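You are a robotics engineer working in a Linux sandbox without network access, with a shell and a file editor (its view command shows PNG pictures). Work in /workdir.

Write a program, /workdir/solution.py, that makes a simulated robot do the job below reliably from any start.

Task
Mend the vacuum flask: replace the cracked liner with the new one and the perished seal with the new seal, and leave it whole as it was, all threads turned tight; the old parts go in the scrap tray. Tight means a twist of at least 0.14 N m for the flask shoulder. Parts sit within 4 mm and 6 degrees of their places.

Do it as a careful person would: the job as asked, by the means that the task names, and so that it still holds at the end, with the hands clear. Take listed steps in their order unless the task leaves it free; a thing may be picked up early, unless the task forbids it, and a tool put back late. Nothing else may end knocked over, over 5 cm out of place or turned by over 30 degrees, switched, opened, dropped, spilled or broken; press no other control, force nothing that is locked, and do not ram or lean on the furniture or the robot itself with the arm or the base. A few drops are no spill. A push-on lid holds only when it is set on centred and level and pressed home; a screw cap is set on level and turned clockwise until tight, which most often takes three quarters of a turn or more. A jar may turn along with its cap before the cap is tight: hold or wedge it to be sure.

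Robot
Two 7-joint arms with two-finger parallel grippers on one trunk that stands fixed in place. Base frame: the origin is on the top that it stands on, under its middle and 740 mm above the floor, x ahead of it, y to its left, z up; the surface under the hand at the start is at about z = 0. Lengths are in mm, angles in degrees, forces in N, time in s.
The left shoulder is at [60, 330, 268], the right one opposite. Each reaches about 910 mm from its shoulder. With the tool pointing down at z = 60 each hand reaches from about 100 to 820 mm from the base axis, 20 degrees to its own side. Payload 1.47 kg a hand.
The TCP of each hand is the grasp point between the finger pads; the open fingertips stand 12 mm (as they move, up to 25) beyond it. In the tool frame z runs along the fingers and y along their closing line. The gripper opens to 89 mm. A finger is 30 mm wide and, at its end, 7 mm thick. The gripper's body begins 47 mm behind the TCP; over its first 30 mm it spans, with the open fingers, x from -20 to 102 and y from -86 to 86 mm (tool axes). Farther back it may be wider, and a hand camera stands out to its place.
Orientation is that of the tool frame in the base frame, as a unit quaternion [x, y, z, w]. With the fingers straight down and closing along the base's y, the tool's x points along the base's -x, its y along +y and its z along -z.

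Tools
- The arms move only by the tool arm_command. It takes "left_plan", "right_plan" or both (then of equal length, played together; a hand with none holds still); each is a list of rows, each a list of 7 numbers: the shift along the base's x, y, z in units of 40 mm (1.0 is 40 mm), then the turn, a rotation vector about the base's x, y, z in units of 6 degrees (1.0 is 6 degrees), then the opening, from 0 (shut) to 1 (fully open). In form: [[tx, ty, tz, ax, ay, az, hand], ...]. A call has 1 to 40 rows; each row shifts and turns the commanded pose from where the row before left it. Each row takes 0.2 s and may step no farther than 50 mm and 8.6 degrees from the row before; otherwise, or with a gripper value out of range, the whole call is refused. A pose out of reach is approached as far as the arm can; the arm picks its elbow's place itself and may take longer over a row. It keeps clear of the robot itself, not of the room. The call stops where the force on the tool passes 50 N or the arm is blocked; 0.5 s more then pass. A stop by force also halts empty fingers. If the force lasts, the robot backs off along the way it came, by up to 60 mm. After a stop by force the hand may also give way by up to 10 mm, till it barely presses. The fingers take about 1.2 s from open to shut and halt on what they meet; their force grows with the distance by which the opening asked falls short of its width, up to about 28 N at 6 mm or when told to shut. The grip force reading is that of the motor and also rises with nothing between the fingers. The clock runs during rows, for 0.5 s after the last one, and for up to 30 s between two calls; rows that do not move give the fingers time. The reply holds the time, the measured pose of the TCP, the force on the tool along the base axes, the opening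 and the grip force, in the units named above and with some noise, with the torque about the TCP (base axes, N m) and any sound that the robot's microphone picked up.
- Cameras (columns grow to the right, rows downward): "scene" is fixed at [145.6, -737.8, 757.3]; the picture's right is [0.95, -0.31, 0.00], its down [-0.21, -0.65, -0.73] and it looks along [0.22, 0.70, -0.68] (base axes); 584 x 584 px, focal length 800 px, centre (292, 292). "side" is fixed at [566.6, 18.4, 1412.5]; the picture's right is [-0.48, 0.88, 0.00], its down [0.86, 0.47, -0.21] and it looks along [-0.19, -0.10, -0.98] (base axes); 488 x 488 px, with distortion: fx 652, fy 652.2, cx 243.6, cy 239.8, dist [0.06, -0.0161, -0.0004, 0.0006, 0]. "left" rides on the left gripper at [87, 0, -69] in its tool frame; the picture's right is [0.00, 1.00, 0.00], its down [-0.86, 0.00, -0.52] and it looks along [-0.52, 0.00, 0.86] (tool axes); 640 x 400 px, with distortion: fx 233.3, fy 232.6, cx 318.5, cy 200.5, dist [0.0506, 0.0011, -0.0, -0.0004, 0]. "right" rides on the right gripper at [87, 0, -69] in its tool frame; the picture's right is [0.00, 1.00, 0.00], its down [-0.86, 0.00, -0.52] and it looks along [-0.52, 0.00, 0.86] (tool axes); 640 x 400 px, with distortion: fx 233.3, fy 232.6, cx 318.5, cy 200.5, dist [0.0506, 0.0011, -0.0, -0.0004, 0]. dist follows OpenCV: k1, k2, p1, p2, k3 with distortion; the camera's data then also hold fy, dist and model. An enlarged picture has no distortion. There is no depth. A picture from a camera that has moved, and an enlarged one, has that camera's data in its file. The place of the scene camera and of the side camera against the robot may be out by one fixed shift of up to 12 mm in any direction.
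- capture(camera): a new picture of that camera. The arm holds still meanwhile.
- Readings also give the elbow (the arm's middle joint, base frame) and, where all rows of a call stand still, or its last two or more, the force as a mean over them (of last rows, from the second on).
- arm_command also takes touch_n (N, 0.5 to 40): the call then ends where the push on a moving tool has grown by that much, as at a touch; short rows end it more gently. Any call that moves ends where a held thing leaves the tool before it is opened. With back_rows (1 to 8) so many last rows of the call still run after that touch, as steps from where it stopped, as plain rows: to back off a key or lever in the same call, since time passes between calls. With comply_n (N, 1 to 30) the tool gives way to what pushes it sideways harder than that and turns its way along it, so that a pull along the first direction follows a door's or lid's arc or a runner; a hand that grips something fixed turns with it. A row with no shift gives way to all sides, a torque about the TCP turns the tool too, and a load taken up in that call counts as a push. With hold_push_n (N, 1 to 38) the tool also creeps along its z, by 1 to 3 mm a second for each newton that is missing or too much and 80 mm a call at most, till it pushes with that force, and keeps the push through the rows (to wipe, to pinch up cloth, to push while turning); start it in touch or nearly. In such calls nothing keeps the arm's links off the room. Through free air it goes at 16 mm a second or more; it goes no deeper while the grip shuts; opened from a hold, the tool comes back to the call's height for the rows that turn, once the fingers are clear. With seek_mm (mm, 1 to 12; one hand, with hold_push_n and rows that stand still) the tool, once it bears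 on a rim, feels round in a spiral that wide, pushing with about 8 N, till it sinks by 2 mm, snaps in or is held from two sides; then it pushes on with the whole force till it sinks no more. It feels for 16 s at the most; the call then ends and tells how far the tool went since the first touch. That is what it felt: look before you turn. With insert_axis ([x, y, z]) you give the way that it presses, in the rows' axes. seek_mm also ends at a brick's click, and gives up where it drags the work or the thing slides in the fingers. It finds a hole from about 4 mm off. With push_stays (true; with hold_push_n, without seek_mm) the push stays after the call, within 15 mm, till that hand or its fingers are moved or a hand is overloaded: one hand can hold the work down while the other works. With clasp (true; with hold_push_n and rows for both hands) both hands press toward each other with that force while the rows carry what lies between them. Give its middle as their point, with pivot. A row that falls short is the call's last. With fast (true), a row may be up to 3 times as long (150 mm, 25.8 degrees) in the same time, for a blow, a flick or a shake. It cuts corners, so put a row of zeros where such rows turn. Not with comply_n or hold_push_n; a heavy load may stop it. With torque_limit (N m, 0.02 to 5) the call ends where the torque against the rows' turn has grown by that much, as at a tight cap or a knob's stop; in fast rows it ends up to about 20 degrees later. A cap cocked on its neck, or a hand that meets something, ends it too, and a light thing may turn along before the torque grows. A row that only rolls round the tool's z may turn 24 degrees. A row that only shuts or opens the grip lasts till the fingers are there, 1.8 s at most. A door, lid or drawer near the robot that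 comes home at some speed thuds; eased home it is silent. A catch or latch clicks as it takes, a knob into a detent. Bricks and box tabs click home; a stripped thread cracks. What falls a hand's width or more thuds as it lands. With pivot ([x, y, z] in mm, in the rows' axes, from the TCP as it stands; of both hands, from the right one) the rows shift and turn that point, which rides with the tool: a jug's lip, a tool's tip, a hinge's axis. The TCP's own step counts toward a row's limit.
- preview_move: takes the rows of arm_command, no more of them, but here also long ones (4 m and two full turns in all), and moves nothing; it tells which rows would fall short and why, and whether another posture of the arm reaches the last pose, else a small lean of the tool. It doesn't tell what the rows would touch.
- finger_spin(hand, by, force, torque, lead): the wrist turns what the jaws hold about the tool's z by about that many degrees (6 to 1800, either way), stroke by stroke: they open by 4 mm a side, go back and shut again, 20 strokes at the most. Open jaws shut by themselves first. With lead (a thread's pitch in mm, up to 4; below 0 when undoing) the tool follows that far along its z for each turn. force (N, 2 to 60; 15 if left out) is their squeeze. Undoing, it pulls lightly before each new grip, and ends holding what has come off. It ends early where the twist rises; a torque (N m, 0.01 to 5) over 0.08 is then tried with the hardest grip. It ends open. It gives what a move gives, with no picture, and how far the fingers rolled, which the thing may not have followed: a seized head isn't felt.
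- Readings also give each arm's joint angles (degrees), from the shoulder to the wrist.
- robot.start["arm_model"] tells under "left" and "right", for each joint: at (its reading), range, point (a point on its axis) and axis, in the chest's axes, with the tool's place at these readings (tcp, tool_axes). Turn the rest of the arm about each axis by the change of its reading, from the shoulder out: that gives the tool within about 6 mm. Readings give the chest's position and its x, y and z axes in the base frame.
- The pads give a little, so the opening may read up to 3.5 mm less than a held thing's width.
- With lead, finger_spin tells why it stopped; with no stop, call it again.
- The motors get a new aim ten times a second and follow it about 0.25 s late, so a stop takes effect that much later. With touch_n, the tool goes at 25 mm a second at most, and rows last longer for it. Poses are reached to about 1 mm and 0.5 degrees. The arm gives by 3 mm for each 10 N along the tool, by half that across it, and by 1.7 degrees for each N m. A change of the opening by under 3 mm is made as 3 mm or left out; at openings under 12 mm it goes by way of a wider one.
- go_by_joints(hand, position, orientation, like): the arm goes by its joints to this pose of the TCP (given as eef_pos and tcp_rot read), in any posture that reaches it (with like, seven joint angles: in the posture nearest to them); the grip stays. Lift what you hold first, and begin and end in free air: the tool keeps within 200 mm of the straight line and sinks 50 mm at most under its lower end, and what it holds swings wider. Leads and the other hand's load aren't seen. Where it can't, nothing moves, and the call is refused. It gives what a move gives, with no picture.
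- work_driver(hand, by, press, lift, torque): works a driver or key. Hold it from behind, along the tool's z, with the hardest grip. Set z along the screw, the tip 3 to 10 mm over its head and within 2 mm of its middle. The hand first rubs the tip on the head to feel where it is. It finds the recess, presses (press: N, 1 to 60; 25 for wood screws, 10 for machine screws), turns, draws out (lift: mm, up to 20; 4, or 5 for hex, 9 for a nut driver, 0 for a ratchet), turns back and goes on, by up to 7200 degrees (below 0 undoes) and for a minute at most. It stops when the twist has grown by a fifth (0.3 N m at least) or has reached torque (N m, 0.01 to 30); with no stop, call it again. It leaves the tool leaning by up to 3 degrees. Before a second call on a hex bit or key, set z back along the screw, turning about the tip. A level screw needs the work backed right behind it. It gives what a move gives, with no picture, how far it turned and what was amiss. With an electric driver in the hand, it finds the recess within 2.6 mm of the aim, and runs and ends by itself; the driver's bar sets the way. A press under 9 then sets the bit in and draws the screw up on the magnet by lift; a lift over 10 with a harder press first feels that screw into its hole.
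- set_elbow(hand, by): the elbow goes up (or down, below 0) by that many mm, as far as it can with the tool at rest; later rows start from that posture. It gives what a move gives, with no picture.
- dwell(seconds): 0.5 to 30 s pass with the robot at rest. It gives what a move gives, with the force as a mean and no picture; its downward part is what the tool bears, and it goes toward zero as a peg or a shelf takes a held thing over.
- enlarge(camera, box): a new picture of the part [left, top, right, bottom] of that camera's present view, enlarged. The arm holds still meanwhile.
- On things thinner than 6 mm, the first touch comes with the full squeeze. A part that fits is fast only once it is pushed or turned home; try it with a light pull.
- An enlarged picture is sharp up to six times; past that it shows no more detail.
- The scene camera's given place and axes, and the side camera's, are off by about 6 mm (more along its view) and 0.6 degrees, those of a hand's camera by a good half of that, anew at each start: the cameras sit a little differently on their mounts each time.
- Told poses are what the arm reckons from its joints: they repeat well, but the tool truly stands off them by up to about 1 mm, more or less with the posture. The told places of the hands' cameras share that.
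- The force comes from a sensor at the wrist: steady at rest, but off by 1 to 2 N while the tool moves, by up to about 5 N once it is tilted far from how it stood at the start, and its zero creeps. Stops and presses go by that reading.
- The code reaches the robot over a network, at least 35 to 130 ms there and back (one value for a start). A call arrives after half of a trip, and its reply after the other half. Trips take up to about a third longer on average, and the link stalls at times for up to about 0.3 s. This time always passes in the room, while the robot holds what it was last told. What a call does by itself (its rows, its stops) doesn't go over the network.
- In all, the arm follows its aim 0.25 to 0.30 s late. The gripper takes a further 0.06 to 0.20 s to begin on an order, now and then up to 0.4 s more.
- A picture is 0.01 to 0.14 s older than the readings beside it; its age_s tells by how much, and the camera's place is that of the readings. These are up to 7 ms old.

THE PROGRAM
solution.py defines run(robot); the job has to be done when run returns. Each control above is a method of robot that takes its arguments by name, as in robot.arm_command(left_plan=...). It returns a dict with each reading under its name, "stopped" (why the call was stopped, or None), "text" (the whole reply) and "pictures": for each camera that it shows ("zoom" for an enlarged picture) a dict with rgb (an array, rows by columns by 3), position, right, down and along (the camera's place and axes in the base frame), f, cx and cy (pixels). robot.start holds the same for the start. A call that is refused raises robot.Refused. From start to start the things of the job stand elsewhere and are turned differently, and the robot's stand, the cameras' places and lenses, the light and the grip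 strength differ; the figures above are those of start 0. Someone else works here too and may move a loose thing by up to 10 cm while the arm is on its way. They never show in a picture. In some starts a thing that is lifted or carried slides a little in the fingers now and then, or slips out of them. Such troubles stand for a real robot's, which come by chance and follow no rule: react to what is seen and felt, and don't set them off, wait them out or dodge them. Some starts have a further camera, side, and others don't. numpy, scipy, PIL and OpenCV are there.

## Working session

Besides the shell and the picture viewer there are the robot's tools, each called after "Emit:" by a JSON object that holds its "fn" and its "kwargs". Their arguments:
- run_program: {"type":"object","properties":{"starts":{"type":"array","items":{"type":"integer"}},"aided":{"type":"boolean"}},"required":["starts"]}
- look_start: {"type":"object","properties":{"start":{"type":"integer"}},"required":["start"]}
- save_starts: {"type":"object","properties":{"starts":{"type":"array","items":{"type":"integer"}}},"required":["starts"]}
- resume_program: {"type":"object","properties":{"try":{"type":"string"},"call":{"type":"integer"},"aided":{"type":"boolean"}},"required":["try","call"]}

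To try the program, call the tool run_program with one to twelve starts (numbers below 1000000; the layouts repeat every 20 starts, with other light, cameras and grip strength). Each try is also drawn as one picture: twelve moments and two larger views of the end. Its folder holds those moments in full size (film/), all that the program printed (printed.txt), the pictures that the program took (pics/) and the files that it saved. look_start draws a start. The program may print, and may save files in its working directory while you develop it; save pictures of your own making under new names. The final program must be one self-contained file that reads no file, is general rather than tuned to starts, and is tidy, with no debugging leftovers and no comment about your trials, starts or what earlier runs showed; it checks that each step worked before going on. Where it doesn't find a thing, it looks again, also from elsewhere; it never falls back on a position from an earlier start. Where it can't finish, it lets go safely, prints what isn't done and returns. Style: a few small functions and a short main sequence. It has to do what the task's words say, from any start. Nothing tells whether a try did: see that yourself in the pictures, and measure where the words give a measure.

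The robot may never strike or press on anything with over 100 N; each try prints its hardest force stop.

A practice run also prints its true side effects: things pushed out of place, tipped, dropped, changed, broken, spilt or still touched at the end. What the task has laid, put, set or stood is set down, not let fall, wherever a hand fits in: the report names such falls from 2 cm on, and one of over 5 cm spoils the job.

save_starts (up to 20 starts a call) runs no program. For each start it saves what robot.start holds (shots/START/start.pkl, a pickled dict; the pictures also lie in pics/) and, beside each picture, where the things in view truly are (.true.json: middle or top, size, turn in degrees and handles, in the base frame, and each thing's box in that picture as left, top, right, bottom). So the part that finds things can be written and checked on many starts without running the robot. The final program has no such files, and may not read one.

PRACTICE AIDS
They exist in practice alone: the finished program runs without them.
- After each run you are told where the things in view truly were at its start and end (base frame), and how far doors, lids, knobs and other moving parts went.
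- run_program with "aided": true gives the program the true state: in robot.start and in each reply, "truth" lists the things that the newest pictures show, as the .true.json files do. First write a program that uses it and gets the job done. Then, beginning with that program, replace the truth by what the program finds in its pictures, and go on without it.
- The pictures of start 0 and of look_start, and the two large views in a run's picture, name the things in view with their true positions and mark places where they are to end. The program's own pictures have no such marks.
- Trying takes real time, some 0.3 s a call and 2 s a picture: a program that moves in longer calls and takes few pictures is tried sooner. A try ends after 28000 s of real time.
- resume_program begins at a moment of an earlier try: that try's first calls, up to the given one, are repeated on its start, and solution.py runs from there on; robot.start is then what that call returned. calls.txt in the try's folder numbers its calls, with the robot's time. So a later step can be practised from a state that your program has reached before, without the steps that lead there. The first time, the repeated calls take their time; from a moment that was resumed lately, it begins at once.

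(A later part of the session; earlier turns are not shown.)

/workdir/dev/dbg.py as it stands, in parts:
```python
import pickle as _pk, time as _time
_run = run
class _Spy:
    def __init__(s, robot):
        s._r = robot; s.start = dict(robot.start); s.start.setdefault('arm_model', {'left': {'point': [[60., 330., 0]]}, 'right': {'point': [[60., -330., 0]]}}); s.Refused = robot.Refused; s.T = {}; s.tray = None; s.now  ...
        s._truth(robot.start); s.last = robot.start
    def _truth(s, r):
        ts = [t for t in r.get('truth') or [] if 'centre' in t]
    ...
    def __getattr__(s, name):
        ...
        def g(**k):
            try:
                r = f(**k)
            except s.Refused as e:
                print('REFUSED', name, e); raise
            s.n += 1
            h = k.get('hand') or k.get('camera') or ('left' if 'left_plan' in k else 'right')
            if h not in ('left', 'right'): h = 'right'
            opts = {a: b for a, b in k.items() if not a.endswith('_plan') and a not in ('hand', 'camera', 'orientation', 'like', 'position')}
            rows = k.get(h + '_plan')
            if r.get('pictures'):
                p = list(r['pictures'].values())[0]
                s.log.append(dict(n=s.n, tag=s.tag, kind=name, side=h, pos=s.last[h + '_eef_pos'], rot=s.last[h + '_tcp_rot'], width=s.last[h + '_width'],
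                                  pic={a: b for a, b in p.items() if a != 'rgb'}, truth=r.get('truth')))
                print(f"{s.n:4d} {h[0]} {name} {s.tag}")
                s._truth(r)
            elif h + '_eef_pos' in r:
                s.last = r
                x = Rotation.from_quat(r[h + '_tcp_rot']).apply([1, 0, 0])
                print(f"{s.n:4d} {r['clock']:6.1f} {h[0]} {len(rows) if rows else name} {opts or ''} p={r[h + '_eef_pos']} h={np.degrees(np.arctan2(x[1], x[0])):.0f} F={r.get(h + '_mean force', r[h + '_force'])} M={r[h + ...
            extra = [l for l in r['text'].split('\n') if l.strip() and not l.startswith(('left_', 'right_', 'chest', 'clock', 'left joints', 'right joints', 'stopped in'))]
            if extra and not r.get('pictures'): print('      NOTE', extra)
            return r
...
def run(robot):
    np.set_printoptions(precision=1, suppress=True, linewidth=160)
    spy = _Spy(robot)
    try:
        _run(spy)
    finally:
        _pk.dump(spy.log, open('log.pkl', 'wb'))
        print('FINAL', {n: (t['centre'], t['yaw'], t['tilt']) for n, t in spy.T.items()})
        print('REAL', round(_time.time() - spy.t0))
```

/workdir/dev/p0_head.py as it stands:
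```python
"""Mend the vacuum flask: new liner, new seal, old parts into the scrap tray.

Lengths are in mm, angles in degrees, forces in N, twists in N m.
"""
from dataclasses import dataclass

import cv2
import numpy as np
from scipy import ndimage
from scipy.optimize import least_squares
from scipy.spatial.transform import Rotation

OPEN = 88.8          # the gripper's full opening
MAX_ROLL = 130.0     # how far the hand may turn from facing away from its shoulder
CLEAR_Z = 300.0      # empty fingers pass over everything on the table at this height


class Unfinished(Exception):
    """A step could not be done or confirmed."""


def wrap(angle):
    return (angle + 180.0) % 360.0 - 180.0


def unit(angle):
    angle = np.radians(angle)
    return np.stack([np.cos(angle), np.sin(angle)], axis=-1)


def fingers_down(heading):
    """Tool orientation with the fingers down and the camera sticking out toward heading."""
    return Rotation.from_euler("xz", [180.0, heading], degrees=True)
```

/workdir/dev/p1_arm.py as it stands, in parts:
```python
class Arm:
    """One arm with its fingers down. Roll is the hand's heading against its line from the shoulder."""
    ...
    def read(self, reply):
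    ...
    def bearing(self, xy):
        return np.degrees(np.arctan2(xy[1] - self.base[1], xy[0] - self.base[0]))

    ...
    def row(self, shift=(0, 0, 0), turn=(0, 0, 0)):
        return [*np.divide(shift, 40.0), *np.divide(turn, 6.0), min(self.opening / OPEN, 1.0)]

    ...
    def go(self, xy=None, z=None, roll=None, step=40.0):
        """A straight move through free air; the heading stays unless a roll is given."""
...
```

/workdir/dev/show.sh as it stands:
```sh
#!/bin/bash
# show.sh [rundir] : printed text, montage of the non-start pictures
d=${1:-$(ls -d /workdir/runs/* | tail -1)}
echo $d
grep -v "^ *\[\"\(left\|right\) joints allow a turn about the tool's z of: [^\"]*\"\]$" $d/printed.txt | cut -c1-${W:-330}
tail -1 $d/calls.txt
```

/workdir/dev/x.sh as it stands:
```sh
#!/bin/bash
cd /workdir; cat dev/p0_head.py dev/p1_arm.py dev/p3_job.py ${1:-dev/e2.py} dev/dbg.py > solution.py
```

```bash
cd /workdir; python3 - <<'EOF'
s=open('dev/dbg.py').read()
s=s.replace("_run = run\n","""_run = run
_out = open('log.txt', 'w'); _print = print
def print(*a):
    if a and str(a[0]).startswith(('Not done', '!!')): _print(*a)
    _print(*a, file=_out, flush=True)
""")
s=s.replace("'stopped in'))]","'stopped in', 'head pan'))]")
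s=s.replace("""    try:
        _run(spy)
""","""    try:
        _run(spy)
    except BaseException:
        import traceback; print('!!', traceback.format_exc()); raise
""")
open('dev/dbg.py','w').write(s)
EOF
sed -i 's#\$d/printed.txt#$d/log.txt#' dev/show.sh
cat > dev/e2.py <<'EOF'
def run(robot):
    arm=Arm(robot,'left')
    arm.go(np.array([230.,-150]),330,0)
    G=np.array([169.,-246])
    for z in (330,143,25):
      for roll in range(-120,121,30):
        turn=roll+arm.bearing(G)-arm.bearing(arm.aim)-arm.aim_roll
        rows=[arm.row(turn=(0,0,turn)),arm.row((*(G-arm.aim[:2]),0)),arm.row((0,0,z-330))]
        r=robot._r.preview_move(left_plan=rows)
        print(z,roll,round(roll+arm.bearing(G)),r['text'][:200].replace('\n',' '))
    print({k:v for k,v in r.items()})
EOF
dev/x.sh
```

```text
(no output)
```

Emit:
{"fn": "resume_program", "kwargs": {"try": "030_start0", "call": 212, "aided": true}}

```text
start 0: the program ran to its end; ended at 295 s after 28 calls; force stops 0; side effects: none; picture: runs/031_start0/film.png
truly, at the start (base frame, mm): flask body middle [357.0, -154.0, 68.0], turned -68.0 degrees; new liner middle [419.0, -347.0, 96.0], turned -122.0 degrees; new seal middle [169.0, -246.0, 6.0], turned 30.0 degrees; flask cover middle [348.0, -131.0, 207.0], turned -68.0 degrees; flask shoulder middle [348.0, -131.0, 166.0], turned -68.0 degrees; scrap tray top [383.0, 150.0, 4.0], turned 90.0 degrees; scrap tray middle [383.0, 150.0, 18.0], turned -90.0 degrees; flask leaflet middle [637.0, 69.0, 133.0], turned -84.0 degrees; liner carton middle [419.0, -347.0, 25.0], turned -122.0 degrees
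truly, at the end (base frame, mm): flask body middle [371.0, -139.0, 68.0], turned -30.0 degrees; new liner middle [349.0, -126.0, 103.0], turned -84.0 degrees; new seal middle [169.0, -246.0, 6.0], turned 30.0 degrees; pouring ring middle [595.0, -258.0, 88.0], turned 158.0 degrees; cork stopper middle [595.0, -258.0, 84.0], turned 158.0 degrees; flask cover middle [194.0, -19.0, 36.0], turned -16.0 degrees; flask shoulder middle [595.0, -258.0, 43.0], turned 158.0 degrees; cracked liner middle [333.0, 138.0, 97.0], turned -8.0 degrees; perished seal middle [425.0, 135.0, 10.0], turned 82.0 degrees; scrap tray top [383.0, 150.0, 4.0], turned 90.0 degrees; liner carton middle [419.0, -347.0, 25.0], turned -122.0 degrees
```

```bash
cd /workdir; W=190 dev/show.sh | grep -v "^ *T \|FINAL" | head -30;  W=900 dev/show.sh | grep "^{"
```

```text
/workdir/runs/031_start0
   1  292.3 l 6  p=[229.8, -150.0, 330.2] h=-71 F=[0.2, -0.1, -0.4] M=[0.01, 0.03, -0.01] w=88.8 g=0.1 j=[54, 6, 18, 93, -2, 81, 1]
330 -120 -199 left hand would fall short: row 2, 3 (row 2: the arm would meet the other arm; short by 10.0 mm and 0.0 degrees; no clear posture reaches the last pose from here; it does with 
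330 -90 -169 left hand would fall short: row 2, 3 (row 2: the arm would meet the other arm; short by 43.0 mm and 0.0 degrees; no clear posture reaches the last pose from here; it does with t
330 -60 -139 left hand would fall short: row 2, 3 (row 2: the arm would meet the other arm; short by 32.0 mm and 0.0 degrees; no clear posture reaches the last pose from here; it does with t
330 -30 -109 left hand would fall short: row 2, 3 (row 2: the arm would meet the other arm; short by 4.0 mm and 0.0 degrees; no clear posture reaches the last pose from here; it does with th
330 0 -79 left hand would fall short: row 2, 3 (row 2: the arm would meet the other arm; short by 30.0 mm and 0.0 degrees; no clear posture reaches the last pose from here; it does with the 
330 30 -49 left hand would fall short: row 2, 3 (row 2: the arm would meet the other arm; short by 4.0 mm and 0.0 degrees; no clear posture reaches the last pose from here; it does with the 
330 60 -19 every row is in reach
330 90 11 every row is in reach
330 120 41 every row is in reach
143 -120 -199 left hand would fall short: row 2, 3 (row 2: the arm would meet the other arm; short by 10.0 mm and 0.0 degrees; no clear posture reaches the last pose from here; it does with 
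143 -90 -169 left hand would fall short: row 2, 3 (row 2: the arm would meet the other arm; short by 43.0 mm and 0.0 degrees; no clear posture reaches the last pose from here)
143 -60 -139 left hand would fall short: row 2, 3 (row 2: the arm would meet the other arm; short by 32.0 mm and 0.0 degrees; no clear posture reaches the last pose from here; it does with t
143 -30 -109 left hand would fall short: row 2, 3 (row 2: the arm would meet the other arm; short by 4.0 mm and 0.0 degrees; no clear posture reaches the last pose from here; it does with th
143 0 -79 left hand would fall short: row 2, 3 (row 2: the arm would meet the other arm; short by 30.0 mm and 0.0 degrees; another posture of the arm reaches the last pose)
143 30 -49 left hand would fall short: row 2, 3 (row 2: the arm would meet the other arm; short by 4.0 mm and 0.0 degrees; no clear posture reaches the last pose from here; it does with the 
143 60 -19 every row is in reach
143 90 11 left hand would fall short: row 3 (row 3: the arm would meet the other arm; short by 67.0 mm and 0.0 degrees; no clear posture reaches the last pose from here; it does with the too
143 120 41 left hand would fall short: row 3 (row 3: the arm would meet the other arm; short by 69.0 mm and 0.0 degrees; no clear posture reaches the last pose from here; it does with the to
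25 -120 -199 left hand would fall short: row 2, 3 (row 2: the arm would meet the other arm; short by 10.0 mm and 0.0 degrees; no clear posture reaches the last pose from here; it does with t
25 -90 -169 left hand would fall short: row 2, 3 (row 2: the arm would meet the other arm; short by 43.0 mm and 0.0 degrees; no clear posture reaches the last pose from here; it does with th
25 -60 -139 left hand would fall short: row 2, 3 (row 2: the arm would meet the other arm; short by 32.0 mm and 0.0 degrees; no clear posture reaches the last pose from here; it does with th
25 -30 -109 left hand would fall short: row 2, 3 (row 2: the arm would meet the other arm; short by 4.0 mm and 0.0 degrees; no clear posture reaches the last pose from here; it does with the
25 0 -79 left hand would fall short: row 2, 3 (row 2: the arm would meet the other arm; short by 30.0 mm and 0.0 degrees; no clear posture reaches the last pose from here; it does with the t
25 30 -49 left hand would fall short: row 2, 3 (row 2: the arm would meet the other arm; short by 4.0 mm and 0.0 degrees; no clear posture reaches the last pose from here; it does with the t
25 60 -19 left hand would fall short: row 3 (row 3: the arm would meet the robot's body; short by 35.0 mm and 0.0 degrees; no clear posture reaches the last pose from here; it does with the 
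25 90 11 left hand would fall short: row 3 (row 3: the arm would meet the other arm; short by 185.0 mm and 0.0 degrees; another posture of the arm reaches the last pose)
25 120 41 left hand would fall short: row 3 (row 3: the arm would meet the other arm; short by 187.0 mm and 0.0 degrees; another posture of the arm reaches the last pose)
{'stopped': None, 'text': 'left hand would fall short: row 3 (row 3: the arm would meet the other arm; short by 187.0 mm and 0.0 degrees; another posture of the arm reaches the last pose)', 
{'stopped': None, 'text': 'left hand would fall short: row 3 (row 3: the arm would meet the other arm; short by 187.0 mm and 0.0 degrees; another posture of the arm reaches the last pose)', 'left hand would fall short': 'row 3 (row 3: the arm would meet the other arm; short by 187.0 mm and 0.0 degrees; another posture of the arm reaches the last pose)', 'truth': [{'name': 'flask body', 'centre': [371.0, -139.0, 68.0], 'size': [146.0, 95.0, 135.0], 'yaw': -30.0, 'tilt': 0, 'foot_top_z': [0.0, 135.0], 'handles': [[425.0, -171.0, 74.0]]}, {'name': 'new liner', 'centre': [349.0, -126.0, 103.0], 'size': [78.0, 78.0, 185.0], 'yaw': -84.0, 'tilt': 0, 'foot_top_z': [10.0, 195.0]}, {'name': 'new seal', 'centre': [169.0, -246.0, 6.0], 'size': [44.0, 44.0, 12.0], 'yaw': 30.0, 'tilt': 0, 'foot_top_z': [0.0, 12.0]}, {'name': 'flask cover', 'centre': [194.0, -19.0, 36.0], 'size': [59.0, 59.0, 72.0], '
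```

```bash
cd /workdir; ls; ls dev; wc -l dev/*.py; cat dev/p0_head.py dev/p1_arm.py
```

```text
dev
pics
runs
shots
solution.py
start0
v
b.sh
data.py
dbg.py
e1.py
e2.py
kin.py
lay.py
lib0.py
mont.py
p0_head.py
p1_arm.py
p2_see.py
p3_job.py
show.sh
t1.py
t2.py
t3.py
x.sh
   22 dev/data.py
   61 dev/dbg.py
   33 dev/e1.py
   11 dev/e2.py
   48 dev/kin.py
   12 dev/lay.py
   70 dev/lib0.py
   15 dev/mont.py
   35 dev/p0_head.py
  121 dev/p1_arm.py
   19 dev/p2_see.py
  417 dev/p3_job.py
   11 dev/t1.py
   14 dev/t2.py
   15 dev/t3.py
  904 total
"""Mend the vacuum flask: new liner, new seal, old parts into the scrap tray.

Lengths are in mm, angles in degrees, forces in N, twists in N m.
"""
from dataclasses import dataclass

import cv2
import numpy as np
from scipy import ndimage
from scipy.optimize import least_squares
from scipy.spatial.transform import Rotation

OPEN = 88.8          # the gripper's full opening
MAX_ROLL = 130.0     # how far the hand may turn from facing away from its shoulder
CLEAR_Z = 300.0      # empty fingers pass over everything on the table at this height


class Unfinished(Exception):
    """A step could not be done or confirmed."""


def wrap(angle):
    return (angle + 180.0) % 360.0 - 180.0


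def unit(angle):
    angle = np.radians(angle)
    return np.stack([np.cos(angle), np.sin(angle)], axis=-1)


def fingers_down(heading):
    """Tool orientation with the fingers down and the camera sticking out toward heading."""
    return Rotation.from_euler("xz", [180.0, heading], degrees=True)


class Arm:
    """One arm with its fingers down. Roll is the hand's heading against its line from the shoulder."""

    def __init__(self, robot, side):
        self.robot, self.side = robot, side
        self.base = np.array(robot.start["arm_model"][side]["point"][0][:2])
        self.opening = OPEN
        self.read(robot.start)
        self.resync()

    def read(self, reply):
        def get(name):
            return reply[f"{self.side}_{name}"]
        self.pos = np.array(get("eef_pos"), float)
        self.rot = Rotation.from_quat(get("tcp_rot"))
        self.push = reply.get(f"{self.side}_mean force", get("force"))[2]
        self.twist = get("moment")[2]
        self.width, self.squeeze = get("width"), get("grip_force")

    def bearing(self, xy):
        return np.degrees(np.arctan2(xy[1] - self.base[1], xy[0] - self.base[0]))

    @property
    def roll(self):
        x, y, _ = self.rot.apply([1, 0, 0])
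        return wrap(np.degrees(np.arctan2(y, x)) - self.bearing(self.pos))

    def resync(self):
        """Takes the measured pose for the commanded one, as the robot does after a stop."""
        self.aim, self.aim_roll = self.pos.copy(), self.roll
        plumb = fingers_down(self.bearing(self.pos) + self.roll)
        self.righting = (plumb * self.rot.inv()).as_rotvec(degrees=True)

    def reaches(self, xy, z):
        """Whether the hand gets there with its fingers down, neither cramped nor stretched."""
        farthest = np.sqrt(max(630.0 ** 2 - (z - 21.0) ** 2, 0.0)) + 76.0
        return 205.0 <= np.linalg.norm(xy - self.base) <= farthest

    def row(self, shift=(0, 0, 0), turn=(0, 0, 0)):
        return [*np.divide(shift, 40.0), *np.divide(turn, 6.0), min(self.opening / OPEN, 1.0)]

    def play(self, rows, **options):
        """Runs the rows; returns why they were stopped, or None."""
        for first in range(0, len(rows), 40):
            reply = self.robot.arm_command(**{f"{self.side}_plan": rows[first:first + 40]}, **options)
            self.read(reply)
            if reply["stopped"]:
                return reply["stopped"]
        return None

    def grip(self, opening):
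        self.opening = opening
        self.play([self.row()] * 3)

    def go(self, xy=None, z=None, roll=None, step=40.0):
        """A straight move through free air; the heading stays unless a roll is given."""
        goal = np.r_[self.aim[:2] if xy is None else xy, self.aim[2] if z is None else z]
        swept = self.bearing(goal) - self.bearing(self.aim)
        roll = self.aim_roll - swept if roll is None else roll
        shift, turn = goal - self.aim, roll + swept - self.aim_roll
        count = int(max(np.linalg.norm(shift) / step, abs(turn) / (8.4 if shift.any() else 23.0))) + 1
        rows = [self.row(turn=self.righting)] if self.righting.any() else []
        rows += [self.row(shift / count, (0, 0, turn / count))] * count
        stopped = self.play(rows + [self.row()])
        self.aim, self.aim_roll, self.righting = goal, roll, np.zeros(3)
        if stopped or np.linalg.norm(self.pos - goal) > 5.0:
            self.resync()
            raise Unfinished(f"the {self.side} hand was stopped on its way: {stopped}")

    def lower(self, z, touch=3.0, step=5.0):
        """Goes straight down to z; returns True if it touched something on the way."""
        count = int(abs(z - self.aim[2]) / step) + 1
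        rows = [self.row((0, 0, (z - self.aim[2]) / count))] * count
        stopped = self.play(rows + [self.row()], touch_n=touch)
        self.aim[2] = self.pos[2] if stopped else z
        return bool(stopped)

    def lift(self, by, step=10.0):
        count = int(abs(by) / step) + 1
        self.aim[2] += by
        if self.play([self.row((0, 0, by / count))] * count + [self.row()] * 3):
            self.resync()

    def turn_pressing(self, by, push, step=20.0, **options):
        """Turns (counter-clockwise from above) while pressing down; returns why it stopped."""
        count = int(abs(by) / step) + 1
        rows = [self.row()] * 4 + [self.row(turn=(0, 0, by / count))] * count
        stopped = self.play(rows, hold_push_n=push, **options)
        self.aim_roll += by
        if stopped:
            self.resync()
        return stopped

    def ease(self):
        """Stops pressing down."""
        self.play([self.row()] * 8, hold_push_n=1)
        self.aim[2] = self.pos[2]

    def swing(self, position, rot, joints):
        """Goes by the joints (given as for the right arm) to a pose in free air."""
        mirror = -1.0 if self.side == "left" else 1.0
        self.read(self.robot.go_by_joints(
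            hand=self.side, position=[float(v) for v in position], orientation=list(rot.as_quat()),
            like=list(np.multiply(joints, [mirror, 1, mirror, 1, mirror, 1, mirror]))))
        self.aim, self.aim_roll, self.righting = np.array(position, float), 0.0, np.zeros(3)

    def swing_over(self, xy, z):
        """Brings the hand over xy with the elbow straight above the line from the shoulder."""
        out, up = np.linalg.norm(xy - self.base) - 76.0, z - 21.0
        upper, fore, span = 297.7, 351.2, np.hypot(out, up)
        lean = np.arctan2(out, up) - np.arccos((upper**2 + span**2 - fore**2) / (2 * upper * span))
        bend = np.arccos((span**2 - upper**2 - fore**2) / (2 * upper * fore))
        lean, bend, bearing = np.degrees(lean) - 10.2, np.degrees(bend) + 22.9, self.bearing(xy)
        self.swing([*xy, z], fingers_down(bearing), [bearing, lean, 0, bend, 0, 180 - lean - bend, 0])

    def park(self):
        """Stands the arm up over its own foot, out of the other arm's way."""
        rot = fingers_down(0.0) * Rotation.from_euler("y", 40.0, degrees=True)
        self.swing([*(self.base + [360.0, 0.0]), 740.0], rot, [0, -12, 0, 52, 0, 100, 0])
```

```bash
cd /workdir; cat dev/p2_see.py dev/p3_job.py dev/dbg.py dev/b.sh dev/x.sh dev/show.sh dev/data.py
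```

```text
def rectify(picture, xy, z):
    """The picture's colours at the points xy of the level plane z, and which of them it shows."""
    ray = np.dstack([xy, np.full(xy.shape[:2], z)]) - picture["position"]
    depth = np.maximum(ray @ picture["along"], 1.0)
    u, v = ray @ picture["right"] / depth, ray @ picture["down"] / depth
    k1, k2 = picture.get("dist", (0.0, 0.0))[:2]
    square = np.minimum(u * u + v * v, 9.0)
    gain = 1 + k1 * square + k2 * square**2
    cols = (picture["cx"] + picture["f"] * u * gain).astype(np.float32)
    rows = (picture["cy"] + picture.get("fy", picture["f"]) * v * gain).astype(np.float32)
    rgb = picture["rgb"].astype(np.float32)
    shown = (cols > 1) & (cols < rgb.shape[1] - 2) & (rows > 1) & (rows < rgb.shape[0] - 2)
    return cv2.remap(rgb, cols, rows, cv2.INTER_LINEAR, borderMode=cv2.BORDER_REPLICATE), shown


def patch(xy, half, cell):
    """A square grid of points round xy."""
    steps = np.arange(-round(half / cell), round(half / cell) + 1) * cell
    return np.stack(np.meshgrid(steps, steps), axis=-1) + xy
@dataclass(eq=False)
class Part:
    """A round, upright part: its shape, how it is gripped and where it stands now."""
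    name: str
    height: float
    radius: float
    width: float         # between the fingers
    depth: float         # of the grasp point under the part's top
    foot: float          # height of its underside
    xy: np.ndarray = None

    @property
    def top(self):
        return self.foot + self.height

    @property
    def grasp(self):
        return self.top - self.depth


class Job:
    def __init__(self, robot):
        self.right, self.left = Arm(robot, "right"), Arm(robot, "left")
        self.arm = self.right
        self.body = Part("flask body", 135, 75, 0, 0, 0)
        self.cover = Part("flask cover", 72, 30, 59, 25, 171)
        self.shoulder = Part("flask shoulder", 113, 47, 51, 38, 123)
        self.old_seal = Part("perished seal", 12, 22, 44, 9, 186)
        self.old_liner = Part("cracked liner", 185, 39, 36, 6, 10)
        self.new_seal = Part("new seal", 12, 22, 44, -13, 0)
        self.new_liner = Part("new liner", 185, 39, 36, 6, 4)
        self.parts = [self.body, self.cover, self.shoulder, self.old_seal, self.old_liner, self.new_seal, self.new_liner]
        self.held = None
        self.calibrated = set()

    # --- truth stand-ins -------------------------------------------------
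    def survey(self):
        arm = self.arm
        arm.robot.capture(camera='scene')
        self.left.park()
        arm.swing_over(np.array([300., -250.]), 450)
        T = arm.robot.T
        for xy, roll in (((300, -250), 0), ((330, -250), 120), ((330, 50), 110), ((420, 50), 0)):
            arm.go(np.array(xy, float), 450, roll, step=48)
            arm.robot.tag = 'survey'
            arm.robot.capture(camera=arm.side)
        for part in self.parts:
            n = part.name if part in (self.new_seal, self.new_liner) else 'flask cover'
            part.xy = np.array(T[n]['centre'][:2], float)
        self.tray = np.array(arm.robot.tray[:2], float)
        self.clutter = np.zeros((280, 180), bool)
        self.clutter |= (GRID[..., 0] > self.tray[0] + 125) & (GRID[..., 1] > self.tray[1] - 380) & (abs(GRID[..., 1] - (T['flask leaflet']['centre'][1] if 'flask leaflet' in T else self.tray[1] - 100)) < 215)
        t = T['flask body']

    def snap(self, part, tag, xyz=None):
        arm = self.arm
        arm.robot.tag = f'{tag}:{part.name}'
        pic = arm.robot.capture(camera=arm.side)['pictures'][arm.side]
        n = part.name
        T = arm.robot.T
        seen = n in arm.robot.now
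        t = T[n]
        xy = np.array(t['centre'][:2], float)
        if part is self.body:
            xy -= 25.3 * unit(t['yaw'])
        if xyz is None:
            xyz = np.r_[xy, part.top]
        d = xyz - pic['position']; dep = d @ pic['along']
        u = np.array([pic['cx'] + pic['f'] * (d @ pic['right']) / dep, pic['cy'] + pic['f'] * (d @ pic['down']) / dep])
        h = max(34, pic['f'] * ((50 if part is self.body else 30) + 14) / dep)
        lo = np.clip(u - [1.6 * h, h], 0, [640 - 3.2 * h, 400 - 2 * h])
        arm.robot.enlarge(camera=arm.side, box=[int(v) for v in (*lo, *(lo + [3.2 * h, 2 * h]))])
        return xy if seen else None

    def measure(self, part):
        return self.snap(part, 'look')

    def check_hold(self, part):
        arm = self.arm
        self.snap(part, 'held', arm.pos + [0, 0, part.depth])
        t = arm.robot.T[part.name]
        d = arm.rot.inv().apply(np.r_[t['centre'][:2], t['foot_top_z'][0] + part.height - part.depth] - arm.pos)
        print(f'   HOLD {part.name} off={np.round(d, 1)} tilt={t["tilt"]} w={arm.width} g={arm.squeeze} F={arm.push}')

    def calibrate(self, part):
        arm = self.arm
        self.calibrated.add(arm.side)
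        rolls = self.free_rolls(part.xy)
        for roll, up, off in ((rolls[0], 60, 0), (0.5 * (rolls[0] + rolls[-1]), 150, 50), (rolls[-1], 60, 0)):
            arm.go(z=max(arm.aim[2], part.top + up))
            arm.go(part.xy - off * unit(arm.bearing(part.xy) + roll), part.top + up, roll)
            self.snap(part, 'cal')

    # --- room -------------------------------------------------------------
    def room(self, z, around=None):
        """Distance from each cell of the table to the nearest thing that stands higher than z."""
        taken = self.clutter.copy() if z < 260 else np.zeros_like(self.clutter)
        discs = [((0, 0), 45), (self.left.base, 65), (self.right.base, 65)] if around is None else []
        discs += [(p.xy, p.radius) for p in self.parts if p.top > z and p is not self.held
                  and (around is None or np.linalg.norm(p.xy - around.xy) > 15)]
        for xy, radius in discs:
            taken |= np.linalg.norm(GRID - xy, axis=-1) < radius
        if z < 35:
            taken |= np.all(abs(GRID - self.tray) < [115, 75], axis=-1)
        return ndimage.distance_transform_edt(~taken) * CELL

    def roomiest_roll(self, xy, z):
        """The roll, near the present one, at which the hand has room with its grasp point there."""
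        arm, rolls = self.arm, np.arange(-120, 121, 10)
        ahead = unit(arm.bearing(xy) + rolls)
        aside = ahead[:, ::-1] * [-1, 1]
        room = self.room(z + 40)
        gaps = [at(room, xy + x * ahead + y * aside) for x, y in HAND_OUTLINE]
        return rolls[np.argmax(np.minimum(np.min(gaps, axis=0), 45) - 0.03 * abs(rolls))]

    def free_rolls(self, xy):
        """The longest run of rolls through which the hand's camera clears the mast."""
        rolls = np.arange(-MAX_ROLL, MAX_ROLL + 1, 5)
        runs, _ = ndimage.label(np.linalg.norm(xy + 100 * unit(self.arm.bearing(xy) + rolls), axis=-1) > 90)
        return rolls[runs == np.argmax(np.bincount(runs)[1:]) + 1]

    def parking_spot(self):
        """A bare spot near the flask with room all round for the hand."""
        room = self.room(0)
        outward = GRID - self.right.base
        far = np.linalg.norm(outward, axis=-1) + 1e-6
        wrist = at(self.room(170), GRID - 110 * outward / far[..., None])
        score = np.minimum(room, 115) + np.minimum(wrist, 60) - 0.1 * np.linalg.norm(GRID - self.body.xy, axis=-1)
        score[(far < 250) | (far > 580) | (GRID[..., 0] < 120) | (GRID[..., 1] < -520)] = -np.inf
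        best = np.unravel_index(np.argmax(score), score.shape)
        print('   spot', GRID[best], 'room', room[best], wrist[best])
        return GRID[best]

    # --- handling ---------------------------------------------------------
    def use_arm_for(self, *places):
        """Makes an arm that reaches all these (xy, z) places the working one."""
        able = [arm for arm in (self.right, self.left) if all(arm.reaches(*place) for place in places)]
        if not able:
            raise Unfinished("no arm reaches the parts")
        if able[0] is not self.arm:
            self.arm.go(z=CLEAR_Z + 60)
            self.arm.park()
            self.arm = able[0]
            self.arm.swing_over(self.arm.base + [360, 0], 450)

    def travel(self, xy, z, roll):
        """Up until fingers and load clear what stands on the way, across, and down to z."""
        arm = self.arm
        hang = 25 if self.held is None else max(25, self.held.height - self.held.depth)
        way = np.linspace(arm.pos[:2], xy, 30)
        tops = [p.top for p in self.parts if p is not self.held and np.linalg.norm(way - p.xy, axis=-1).min() < p.radius + 110]
        high = max(z, max(tops + [50]) + hang + 15)
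        if np.linalg.norm(arm.pos[:2] - xy) > 8:
            if arm.aim[2] < high - 2:
                arm.go(z=high, step=30)
            arm.go(xy, high, roll, step=35)
        arm.go(xy, z, roll, step=30)

    def find(self, part):
        """Hovers over the part and measures where it stands."""
        arm = self.arm
        for _ in range(4):
            roll, rolls = self.roomiest_roll(part.xy, part.grasp), self.free_rolls(part.xy)
            other = rolls[np.argmin(abs(abs(rolls - roll) - 180))]
            z = part.top + 60
            while z < CLEAR_Z and at(self.room(z - 30, part), part.xy) < 125:
                z += 20
            self.travel(part.xy, z, other)
            self.measure(part)
            arm.go(roll=roll)
            xy = self.measure(part)
            if xy is None:
                raise Unfinished(f"the {part.name} was not found")
            shift = xy - part.xy
            if np.linalg.norm(shift) > 6:
                print('   MOVED', part.name, shift)
            for other in self.parts:
                if other is not part and np.linalg.norm(other.xy - part.xy) < 15:
                    other.xy = other.xy + shift
            part.xy = xy
            if np.linalg.norm(shift) < 12:
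                return
        raise Unfinished(f"the {part.name} was not found")

    def straddle(self, part):
        """Brings the open fingers down on both sides of the part."""
        arm = self.arm
        for _ in range(4):
            arm.opening = OPEN
            self.find(part)
            arm.opening = part.width + 20
            arm.go(part.xy, part.top + 32, step=30)
            self.peek()
            if not arm.lower(part.grasp):
                return
            arm.lift(30)
        raise Unfinished(f"the fingers could not get round the {part.name}")

    def take(self, part, squeeze_to=0.0):
        arm = self.arm
        for _ in range(4):
            self.straddle(part)
            arm.grip(squeeze_to)
            if self.has(part):
                arm.lift(15, step=5)
            if self.has(part):
                self.held = part
                self.check_hold(part)
                return
            arm.grip(part.width + 20)
        raise Unfinished(f"the {part.name} could not be picked up")

    def has(self, part):
        if part is self.new_seal:
            return 12 < self.arm.width < 28 and self.arm.squeeze > 8
        if part.height < 20:
            self.peek()
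            t = self.arm.robot.T[part.name]
            return np.linalg.norm(t['centre'] - self.arm.pos) < 22
        return abs(self.arm.width - part.width) < 4 and self.arm.squeeze > 8

    def carry(self, xy, foot, clear, roll=None):
        """Brings the held part over its goal, its underside just over the height clear."""
        part = self.held
        hang = part.height - part.depth
        self.travel(xy, clear + hang + 12, self.roomiest_roll(xy, foot + hang) if roll is None else roll)
        self.check_hold(part)
        if not self.has(part):
            raise Unfinished(f"the {part.name} was lost")

    def seat(self, foot, touch=2.5):
        """Lowers the held part till it rests; returns how far over the height foot that is."""
        arm, part = self.arm, self.held
        z = foot + part.height - part.depth
        if not arm.lower(z + 6, touch):
            arm.lower(z - 10, touch, step=2)
        print('   seat', part.name, 'over by', round(arm.pos[2] - z, 1), 'F', arm.push)
        return arm.pos[2] - z

    def let_go(self, foot):
        arm, part = self.arm, self.held
        part.xy, part.foot, self.held = arm.pos[:2].copy(), foot, None
        arm.grip(part.width + 16)
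        arm.go(z=part.top + 60, step=20)
        self.snap(part, 'put')

    def put(self, xy, foot, clear):
        self.carry(xy, foot, clear)
        self.seat(foot)
        self.let_go(foot)

    # --- steps ------------------------------------------------------------
    def take_cover_off(self):
        self.take(self.cover)
        self.arm.lift(65, step=15)
        self.put(self.parking_spot(), 0, 0)

    def regrip(self, z, roll):
        arm = self.arm
        arm.grip(self.shoulder.width + 12)
        arm.go(z=z)
        arm.go(roll=roll)
        arm.grip(0)

    def peek(self):
        self.arm.robot.tag = 'peek'
        self.arm.robot.capture(camera=self.arm.side)

    def unscrew(self):
        arm, shoulder = self.arm, self.shoulder
        self.straddle(shoulder)
        rolls = self.free_rolls(shoulder.xy)
        turned = 0
        while turned < 1500:
            self.regrip(shoulder.grasp + turned * PITCH / 360, rolls[0])
            if turned == 0:
                arm.turn_pressing(16, 28, step=4)
                self.peek()
            stopped = arm.turn_pressing(rolls[-1] - arm.aim_roll, 16, step=16, torque_limit=0.08)
            turned += arm.aim_roll - rolls[0]
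            print('   UNSCREW', turned, stopped)
            arm.ease()
            self.peek()
            if stopped or turned > 700:
                arm.lift(8, step=4)
                if arm.push > -2.4:
                    break
                arm.lower(arm.aim[2] - 12, touch=4.5, step=3)
        else:
            raise Unfinished("the shoulder did not come off")
        self.held = shoulder
        self.check_hold(shoulder)
        arm.lift(70, step=14)
        self.put(self.parking_spot(), 0, 0)

    def tray_spots(self):
        return self.tray + [45, -15], self.tray + [-50, -12]

    def scrap_seal(self):
        seal, spot = self.old_seal, self.tray_spots()[0]
        self.use_arm_for((seal.xy, 260), (spot, 100))
        arm = self.arm
        opening = 41.7
        for _ in range(12):
            self.straddle(seal)
            empty = arm.push
            arm.grip(opening)
            arm.lift(4, step=2)
            print('   SEAL ask', opening, 'w', arm.width, 'g', arm.squeeze, 'F', arm.push - empty)
            if arm.squeeze > 10 or arm.push < empty - 1.2:
                arm.lift(-4, step=2)
                opening += 0.4
            else:
                arm.lift(30, step=6)
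                print('   SEAL up w', arm.width, 'g', arm.squeeze, 'F', arm.push - empty)
                arm.grip(34)
                if self.has(seal):
                    break
                opening -= 0.3
            arm.grip(64)
        else:
            raise Unfinished("the perished seal did not come off")
        self.held = seal
        self.check_hold(seal)
        self.carry(spot, 4, 35)
        arm.lower(27, touch=1.5, step=4)
        self.let_go(4)

    def scrap_liner(self):
        liner, spot = self.old_liner, self.tray_spots()[1]
        self.use_arm_for((liner.xy, 330), (spot, 230))
        self.take(liner)
        self.arm.lift(125, step=15)
        self.put(spot, 4, 35)

    def fit_liner(self):
        liner = self.new_liner
        self.use_arm_for((liner.xy, 260), (self.body.xy, 330))
        self.find(self.body)
        self.take(liner)
        self.arm.lift(45, step=15)
        self.put(self.body.xy, 10, 135)

    def fit_seal(self):
        seal = self.new_seal
        self.use_arm_for((seal.xy, 25), (self.body.xy, 260))
        self.find(self.new_liner)
        self.take(seal)
        self.carry(self.new_liner.xy, 186, 195)
        self.seat(195, touch=1.5)
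        self.arm.grip(41.5)
        self.peek()
        self.let_go(186)

    def screw_on(self):
        shoulder = self.shoulder
        self.use_arm_for((shoulder.xy, 300), (self.body.xy, 300))
        arm = self.arm
        self.find(self.body)
        self.take(shoulder)
        rolls = self.free_rolls(self.body.xy)
        self.carry(self.body.xy, 129, 198, rolls[-1])
        self.seat(129)
        turned = 0
        for _ in range(8):
            start = arm.aim_roll
            stopped = arm.turn_pressing(rolls[0] - start, 16, step=12, torque_limit=0.08)
            turned += start - arm.aim_roll
            print('   SCREW', turned, arm.pos, arm.twist, stopped)
            if stopped:
                self.peek()
                for _ in range(6):
                    stopped = arm.turn_pressing(-3, 28, step=1.5)
                    arm.play([arm.row()] * 3)
                    print('   TIGHT', arm.roll, arm.twist, arm.push)
                    if arm.twist > 0.19:
                        break
            arm.ease()
            self.peek()
            if arm.twist > 0.1 or turned > 800 or arm.aim_roll > rolls[0] + 1:
                break
            self.regrip(arm.aim[2], rolls[-1])
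        self.let_go(123)

    def put_cover_on(self):
        self.use_arm_for((self.cover.xy, 300), (self.shoulder.xy, 300))
        self.find(self.shoulder)
        self.take(self.cover)
        self.put(self.shoulder.xy, 171, 236)

    def finish(self):
        self.arm.go(z=400)
        self.arm.robot.capture(camera=self.arm.side)


PITCH = 3.0
CELL = 5.0
GRID = np.stack(np.meshgrid(np.arange(-100, 800, CELL), np.arange(-750, 650, CELL)), axis=-1)
HAND_OUTLINE = [(102, 20), (102, -20), (70, 0), (0, 86), (0, -86), (25, 60), (25, -60), (-25, 60), (-25, -60), (-55, 0)]


def at(field, xy):
    """The values of a field over GRID at these points."""
    cell = np.clip(np.rint((xy - GRID[0, 0]) / CELL).astype(int), 0, np.array(field.shape[::-1]) - 1)
    return field[cell[..., 1], cell[..., 0]]


def run(robot):
    job = Job(robot)
    for step in (job.survey, job.take_cover_off, job.unscrew, job.scrap_seal, job.scrap_liner,
                 job.fit_liner, job.fit_seal, job.screw_on, job.put_cover_on, job.finish):
        print('STEP', step.__name__)
        try:
            step()
        except Unfinished as why:
            print('Not done:', why)
            return


import pickle as _pk, time as _time
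_run = run
_out = open('log.txt', 'w'); _print = print
def print(*a):
    if a and str(a[0]).startswith(('Not done', '!!')): _print(*a)
    _print(*a, file=_out, flush=True)
class _Spy:
    def __init__(s, robot):
        s._r = robot; s.start = dict(robot.start); s.start.setdefault('arm_model', {'left': {'point': [[60., 330., 0]]}, 'right': {'point': [[60., -330., 0]]}}); s.Refused = robot.Refused; s.T = {}; s.tray = None; s.now = set(); s.tag = ''; s.log = []; s.n = 0; s.t0 = _time.time()
        s._truth(robot.start); s.last = robot.start
    def _truth(s, r):
        ts = [t for t in r.get('truth') or [] if 'centre' in t]
        for t in r.get('truth') or []:
            if t['name'] == 'scrap tray' and 'top' in t:
                if s.tray != t['top']: print('      T tray', t['top'], t['yaw'])
                s.tray = t['top']
        s.now = {t['name'] for t in ts}
        for t in ts:
            o = s.T.get(t['name'])
            if o is None or max(abs(a - b) for a, b in zip(o['centre'], t['centre'])) > 1.5 or abs(o['tilt'] - t['tilt']) > 1 or abs(wrap(o['yaw'] - t['yaw'])) > 2:
                print('      T', t['name'], t['centre'], 'yaw', t['yaw'], 'tilt', t['tilt'], t['foot_top_z'])
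            s.T[t['name']] = t
    def __getattr__(s, name):
        f = getattr(s._r, name)
        def g(**k):
            try:
                r = f(**k)
            except s.Refused as e:
                print('REFUSED', name, e); raise
            s.n += 1
            h = k.get('hand') or k.get('camera') or ('left' if 'left_plan' in k else 'right')
            if h not in ('left', 'right'): h = 'right'
            opts = {a: b for a, b in k.items() if not a.endswith('_plan') and a not in ('hand', 'camera', 'orientation', 'like', 'position')}
            rows = k.get(h + '_plan')
            if r.get('pictures'):
                p = list(r['pictures'].values())[0]
                s.log.append(dict(n=s.n, tag=s.tag, kind=name, side=h, pos=s.last[h + '_eef_pos'], rot=s.last[h + '_tcp_rot'], width=s.last[h + '_width'],
                                  pic={a: b for a, b in p.items() if a != 'rgb'}, truth=r.get('truth')))
                print(f"{s.n:4d} {h[0]} {name} {s.tag}")
                s._truth(r)
            elif h + '_eef_pos' in r:
                s.last = r
                x = Rotation.from_quat(r[h + '_tcp_rot']).apply([1, 0, 0])
                print(f"{s.n:4d} {r['clock']:6.1f} {h[0]} {len(rows) if rows else name} {opts or ''} p={r[h + '_eef_pos']} h={np.degrees(np.arctan2(x[1], x[0])):.0f} F={r.get(h + '_mean force', r[h + '_force'])} M={r[h + '_moment']} w={r[h + '_width']} g={r[h + '_grip_force']} j={[round(v) for v in r[h + '_joint angles']]}" + (' STOP ' + r['stopped'][:110] if r['stopped'] else ''))
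            extra = [l for l in r['text'].split('\n') if l.strip() and not l.startswith(('left_', 'right_', 'chest', 'clock', 'left joints', 'right joints', 'stopped in', 'head pan'))]
            if extra and not r.get('pictures'): print('      NOTE', extra)
            return r
        return g
def run(robot):
    np.set_printoptions(precision=1, suppress=True, linewidth=160)
    spy = _Spy(robot)
    try:
        _run(spy)
    except BaseException:
        import traceback; print('!!', traceback.format_exc()); raise
    finally:
        _pk.dump(spy.log, open('log.pkl', 'wb'))
        print('FINAL', {n: (t['centre'], t['yaw'], t['tilt']) for n, t in spy.T.items()})
        print('REAL', round(_time.time() - spy.t0))
#!/bin/bash
cd /workdir; cat dev/p0_head.py dev/p1_arm.py dev/p3_job.py dev/dbg.py > solution.py
#!/bin/bash
cd /workdir; cat dev/p0_head.py dev/p1_arm.py dev/p3_job.py ${1:-dev/e2.py} dev/dbg.py > solution.py
#!/bin/bash
# show.sh [rundir] : printed text, montage of the non-start pictures
d=${1:-$(ls -d /workdir/runs/* | tail -1)}
echo $d
grep -v "^ *\[\"\(left\|right\) joints allow a turn about the tool's z of: [^\"]*\"\]$" $d/log.txt | cut -c1-${W:-330}
tail -1 $d/calls.txt
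import pickle,glob,os,numpy as np,cv2
def load(run):
    L=pickle.load(open(f'{run}/log.pkl','rb'))
    fs=sorted(f for f in glob.glob(f'{run}/pics/*.png') if not os.path.basename(f).startswith('000'))
    fs=sorted(fs,key=lambda f:int(os.path.basename(f).split('_')[0]))
    assert len(L)==len(fs),(run,len(L),len(fs))
    T={}
    for l,f in zip(L,fs):
        for t in l['truth'] or []:
            if 'centre' in t: T[t['name']]=t
            if t['name']=='scrap tray' and 'top' in t: T['tray']=t
        l['T']=dict(T); l['file']=f
    return L
def pic(l):
    return dict(l['pic'],rgb=cv2.imread(l['file'])[...,::-1].copy())
def truth(l,name):
    t=l['T'][name]; xy=np.array(t['centre'][:2],float)
    if name=='flask body': xy-=25.3*np.array([np.cos(np.radians(t['yaw'])),np.sin(np.radians(t['yaw']))])
    top=t['foot_top_z'][1]
    if name=='flask shoulder':
        t=l['T'].get('cork stopper'); top=t['foot_top_z'][1] if t else 236
    return xy,top
```

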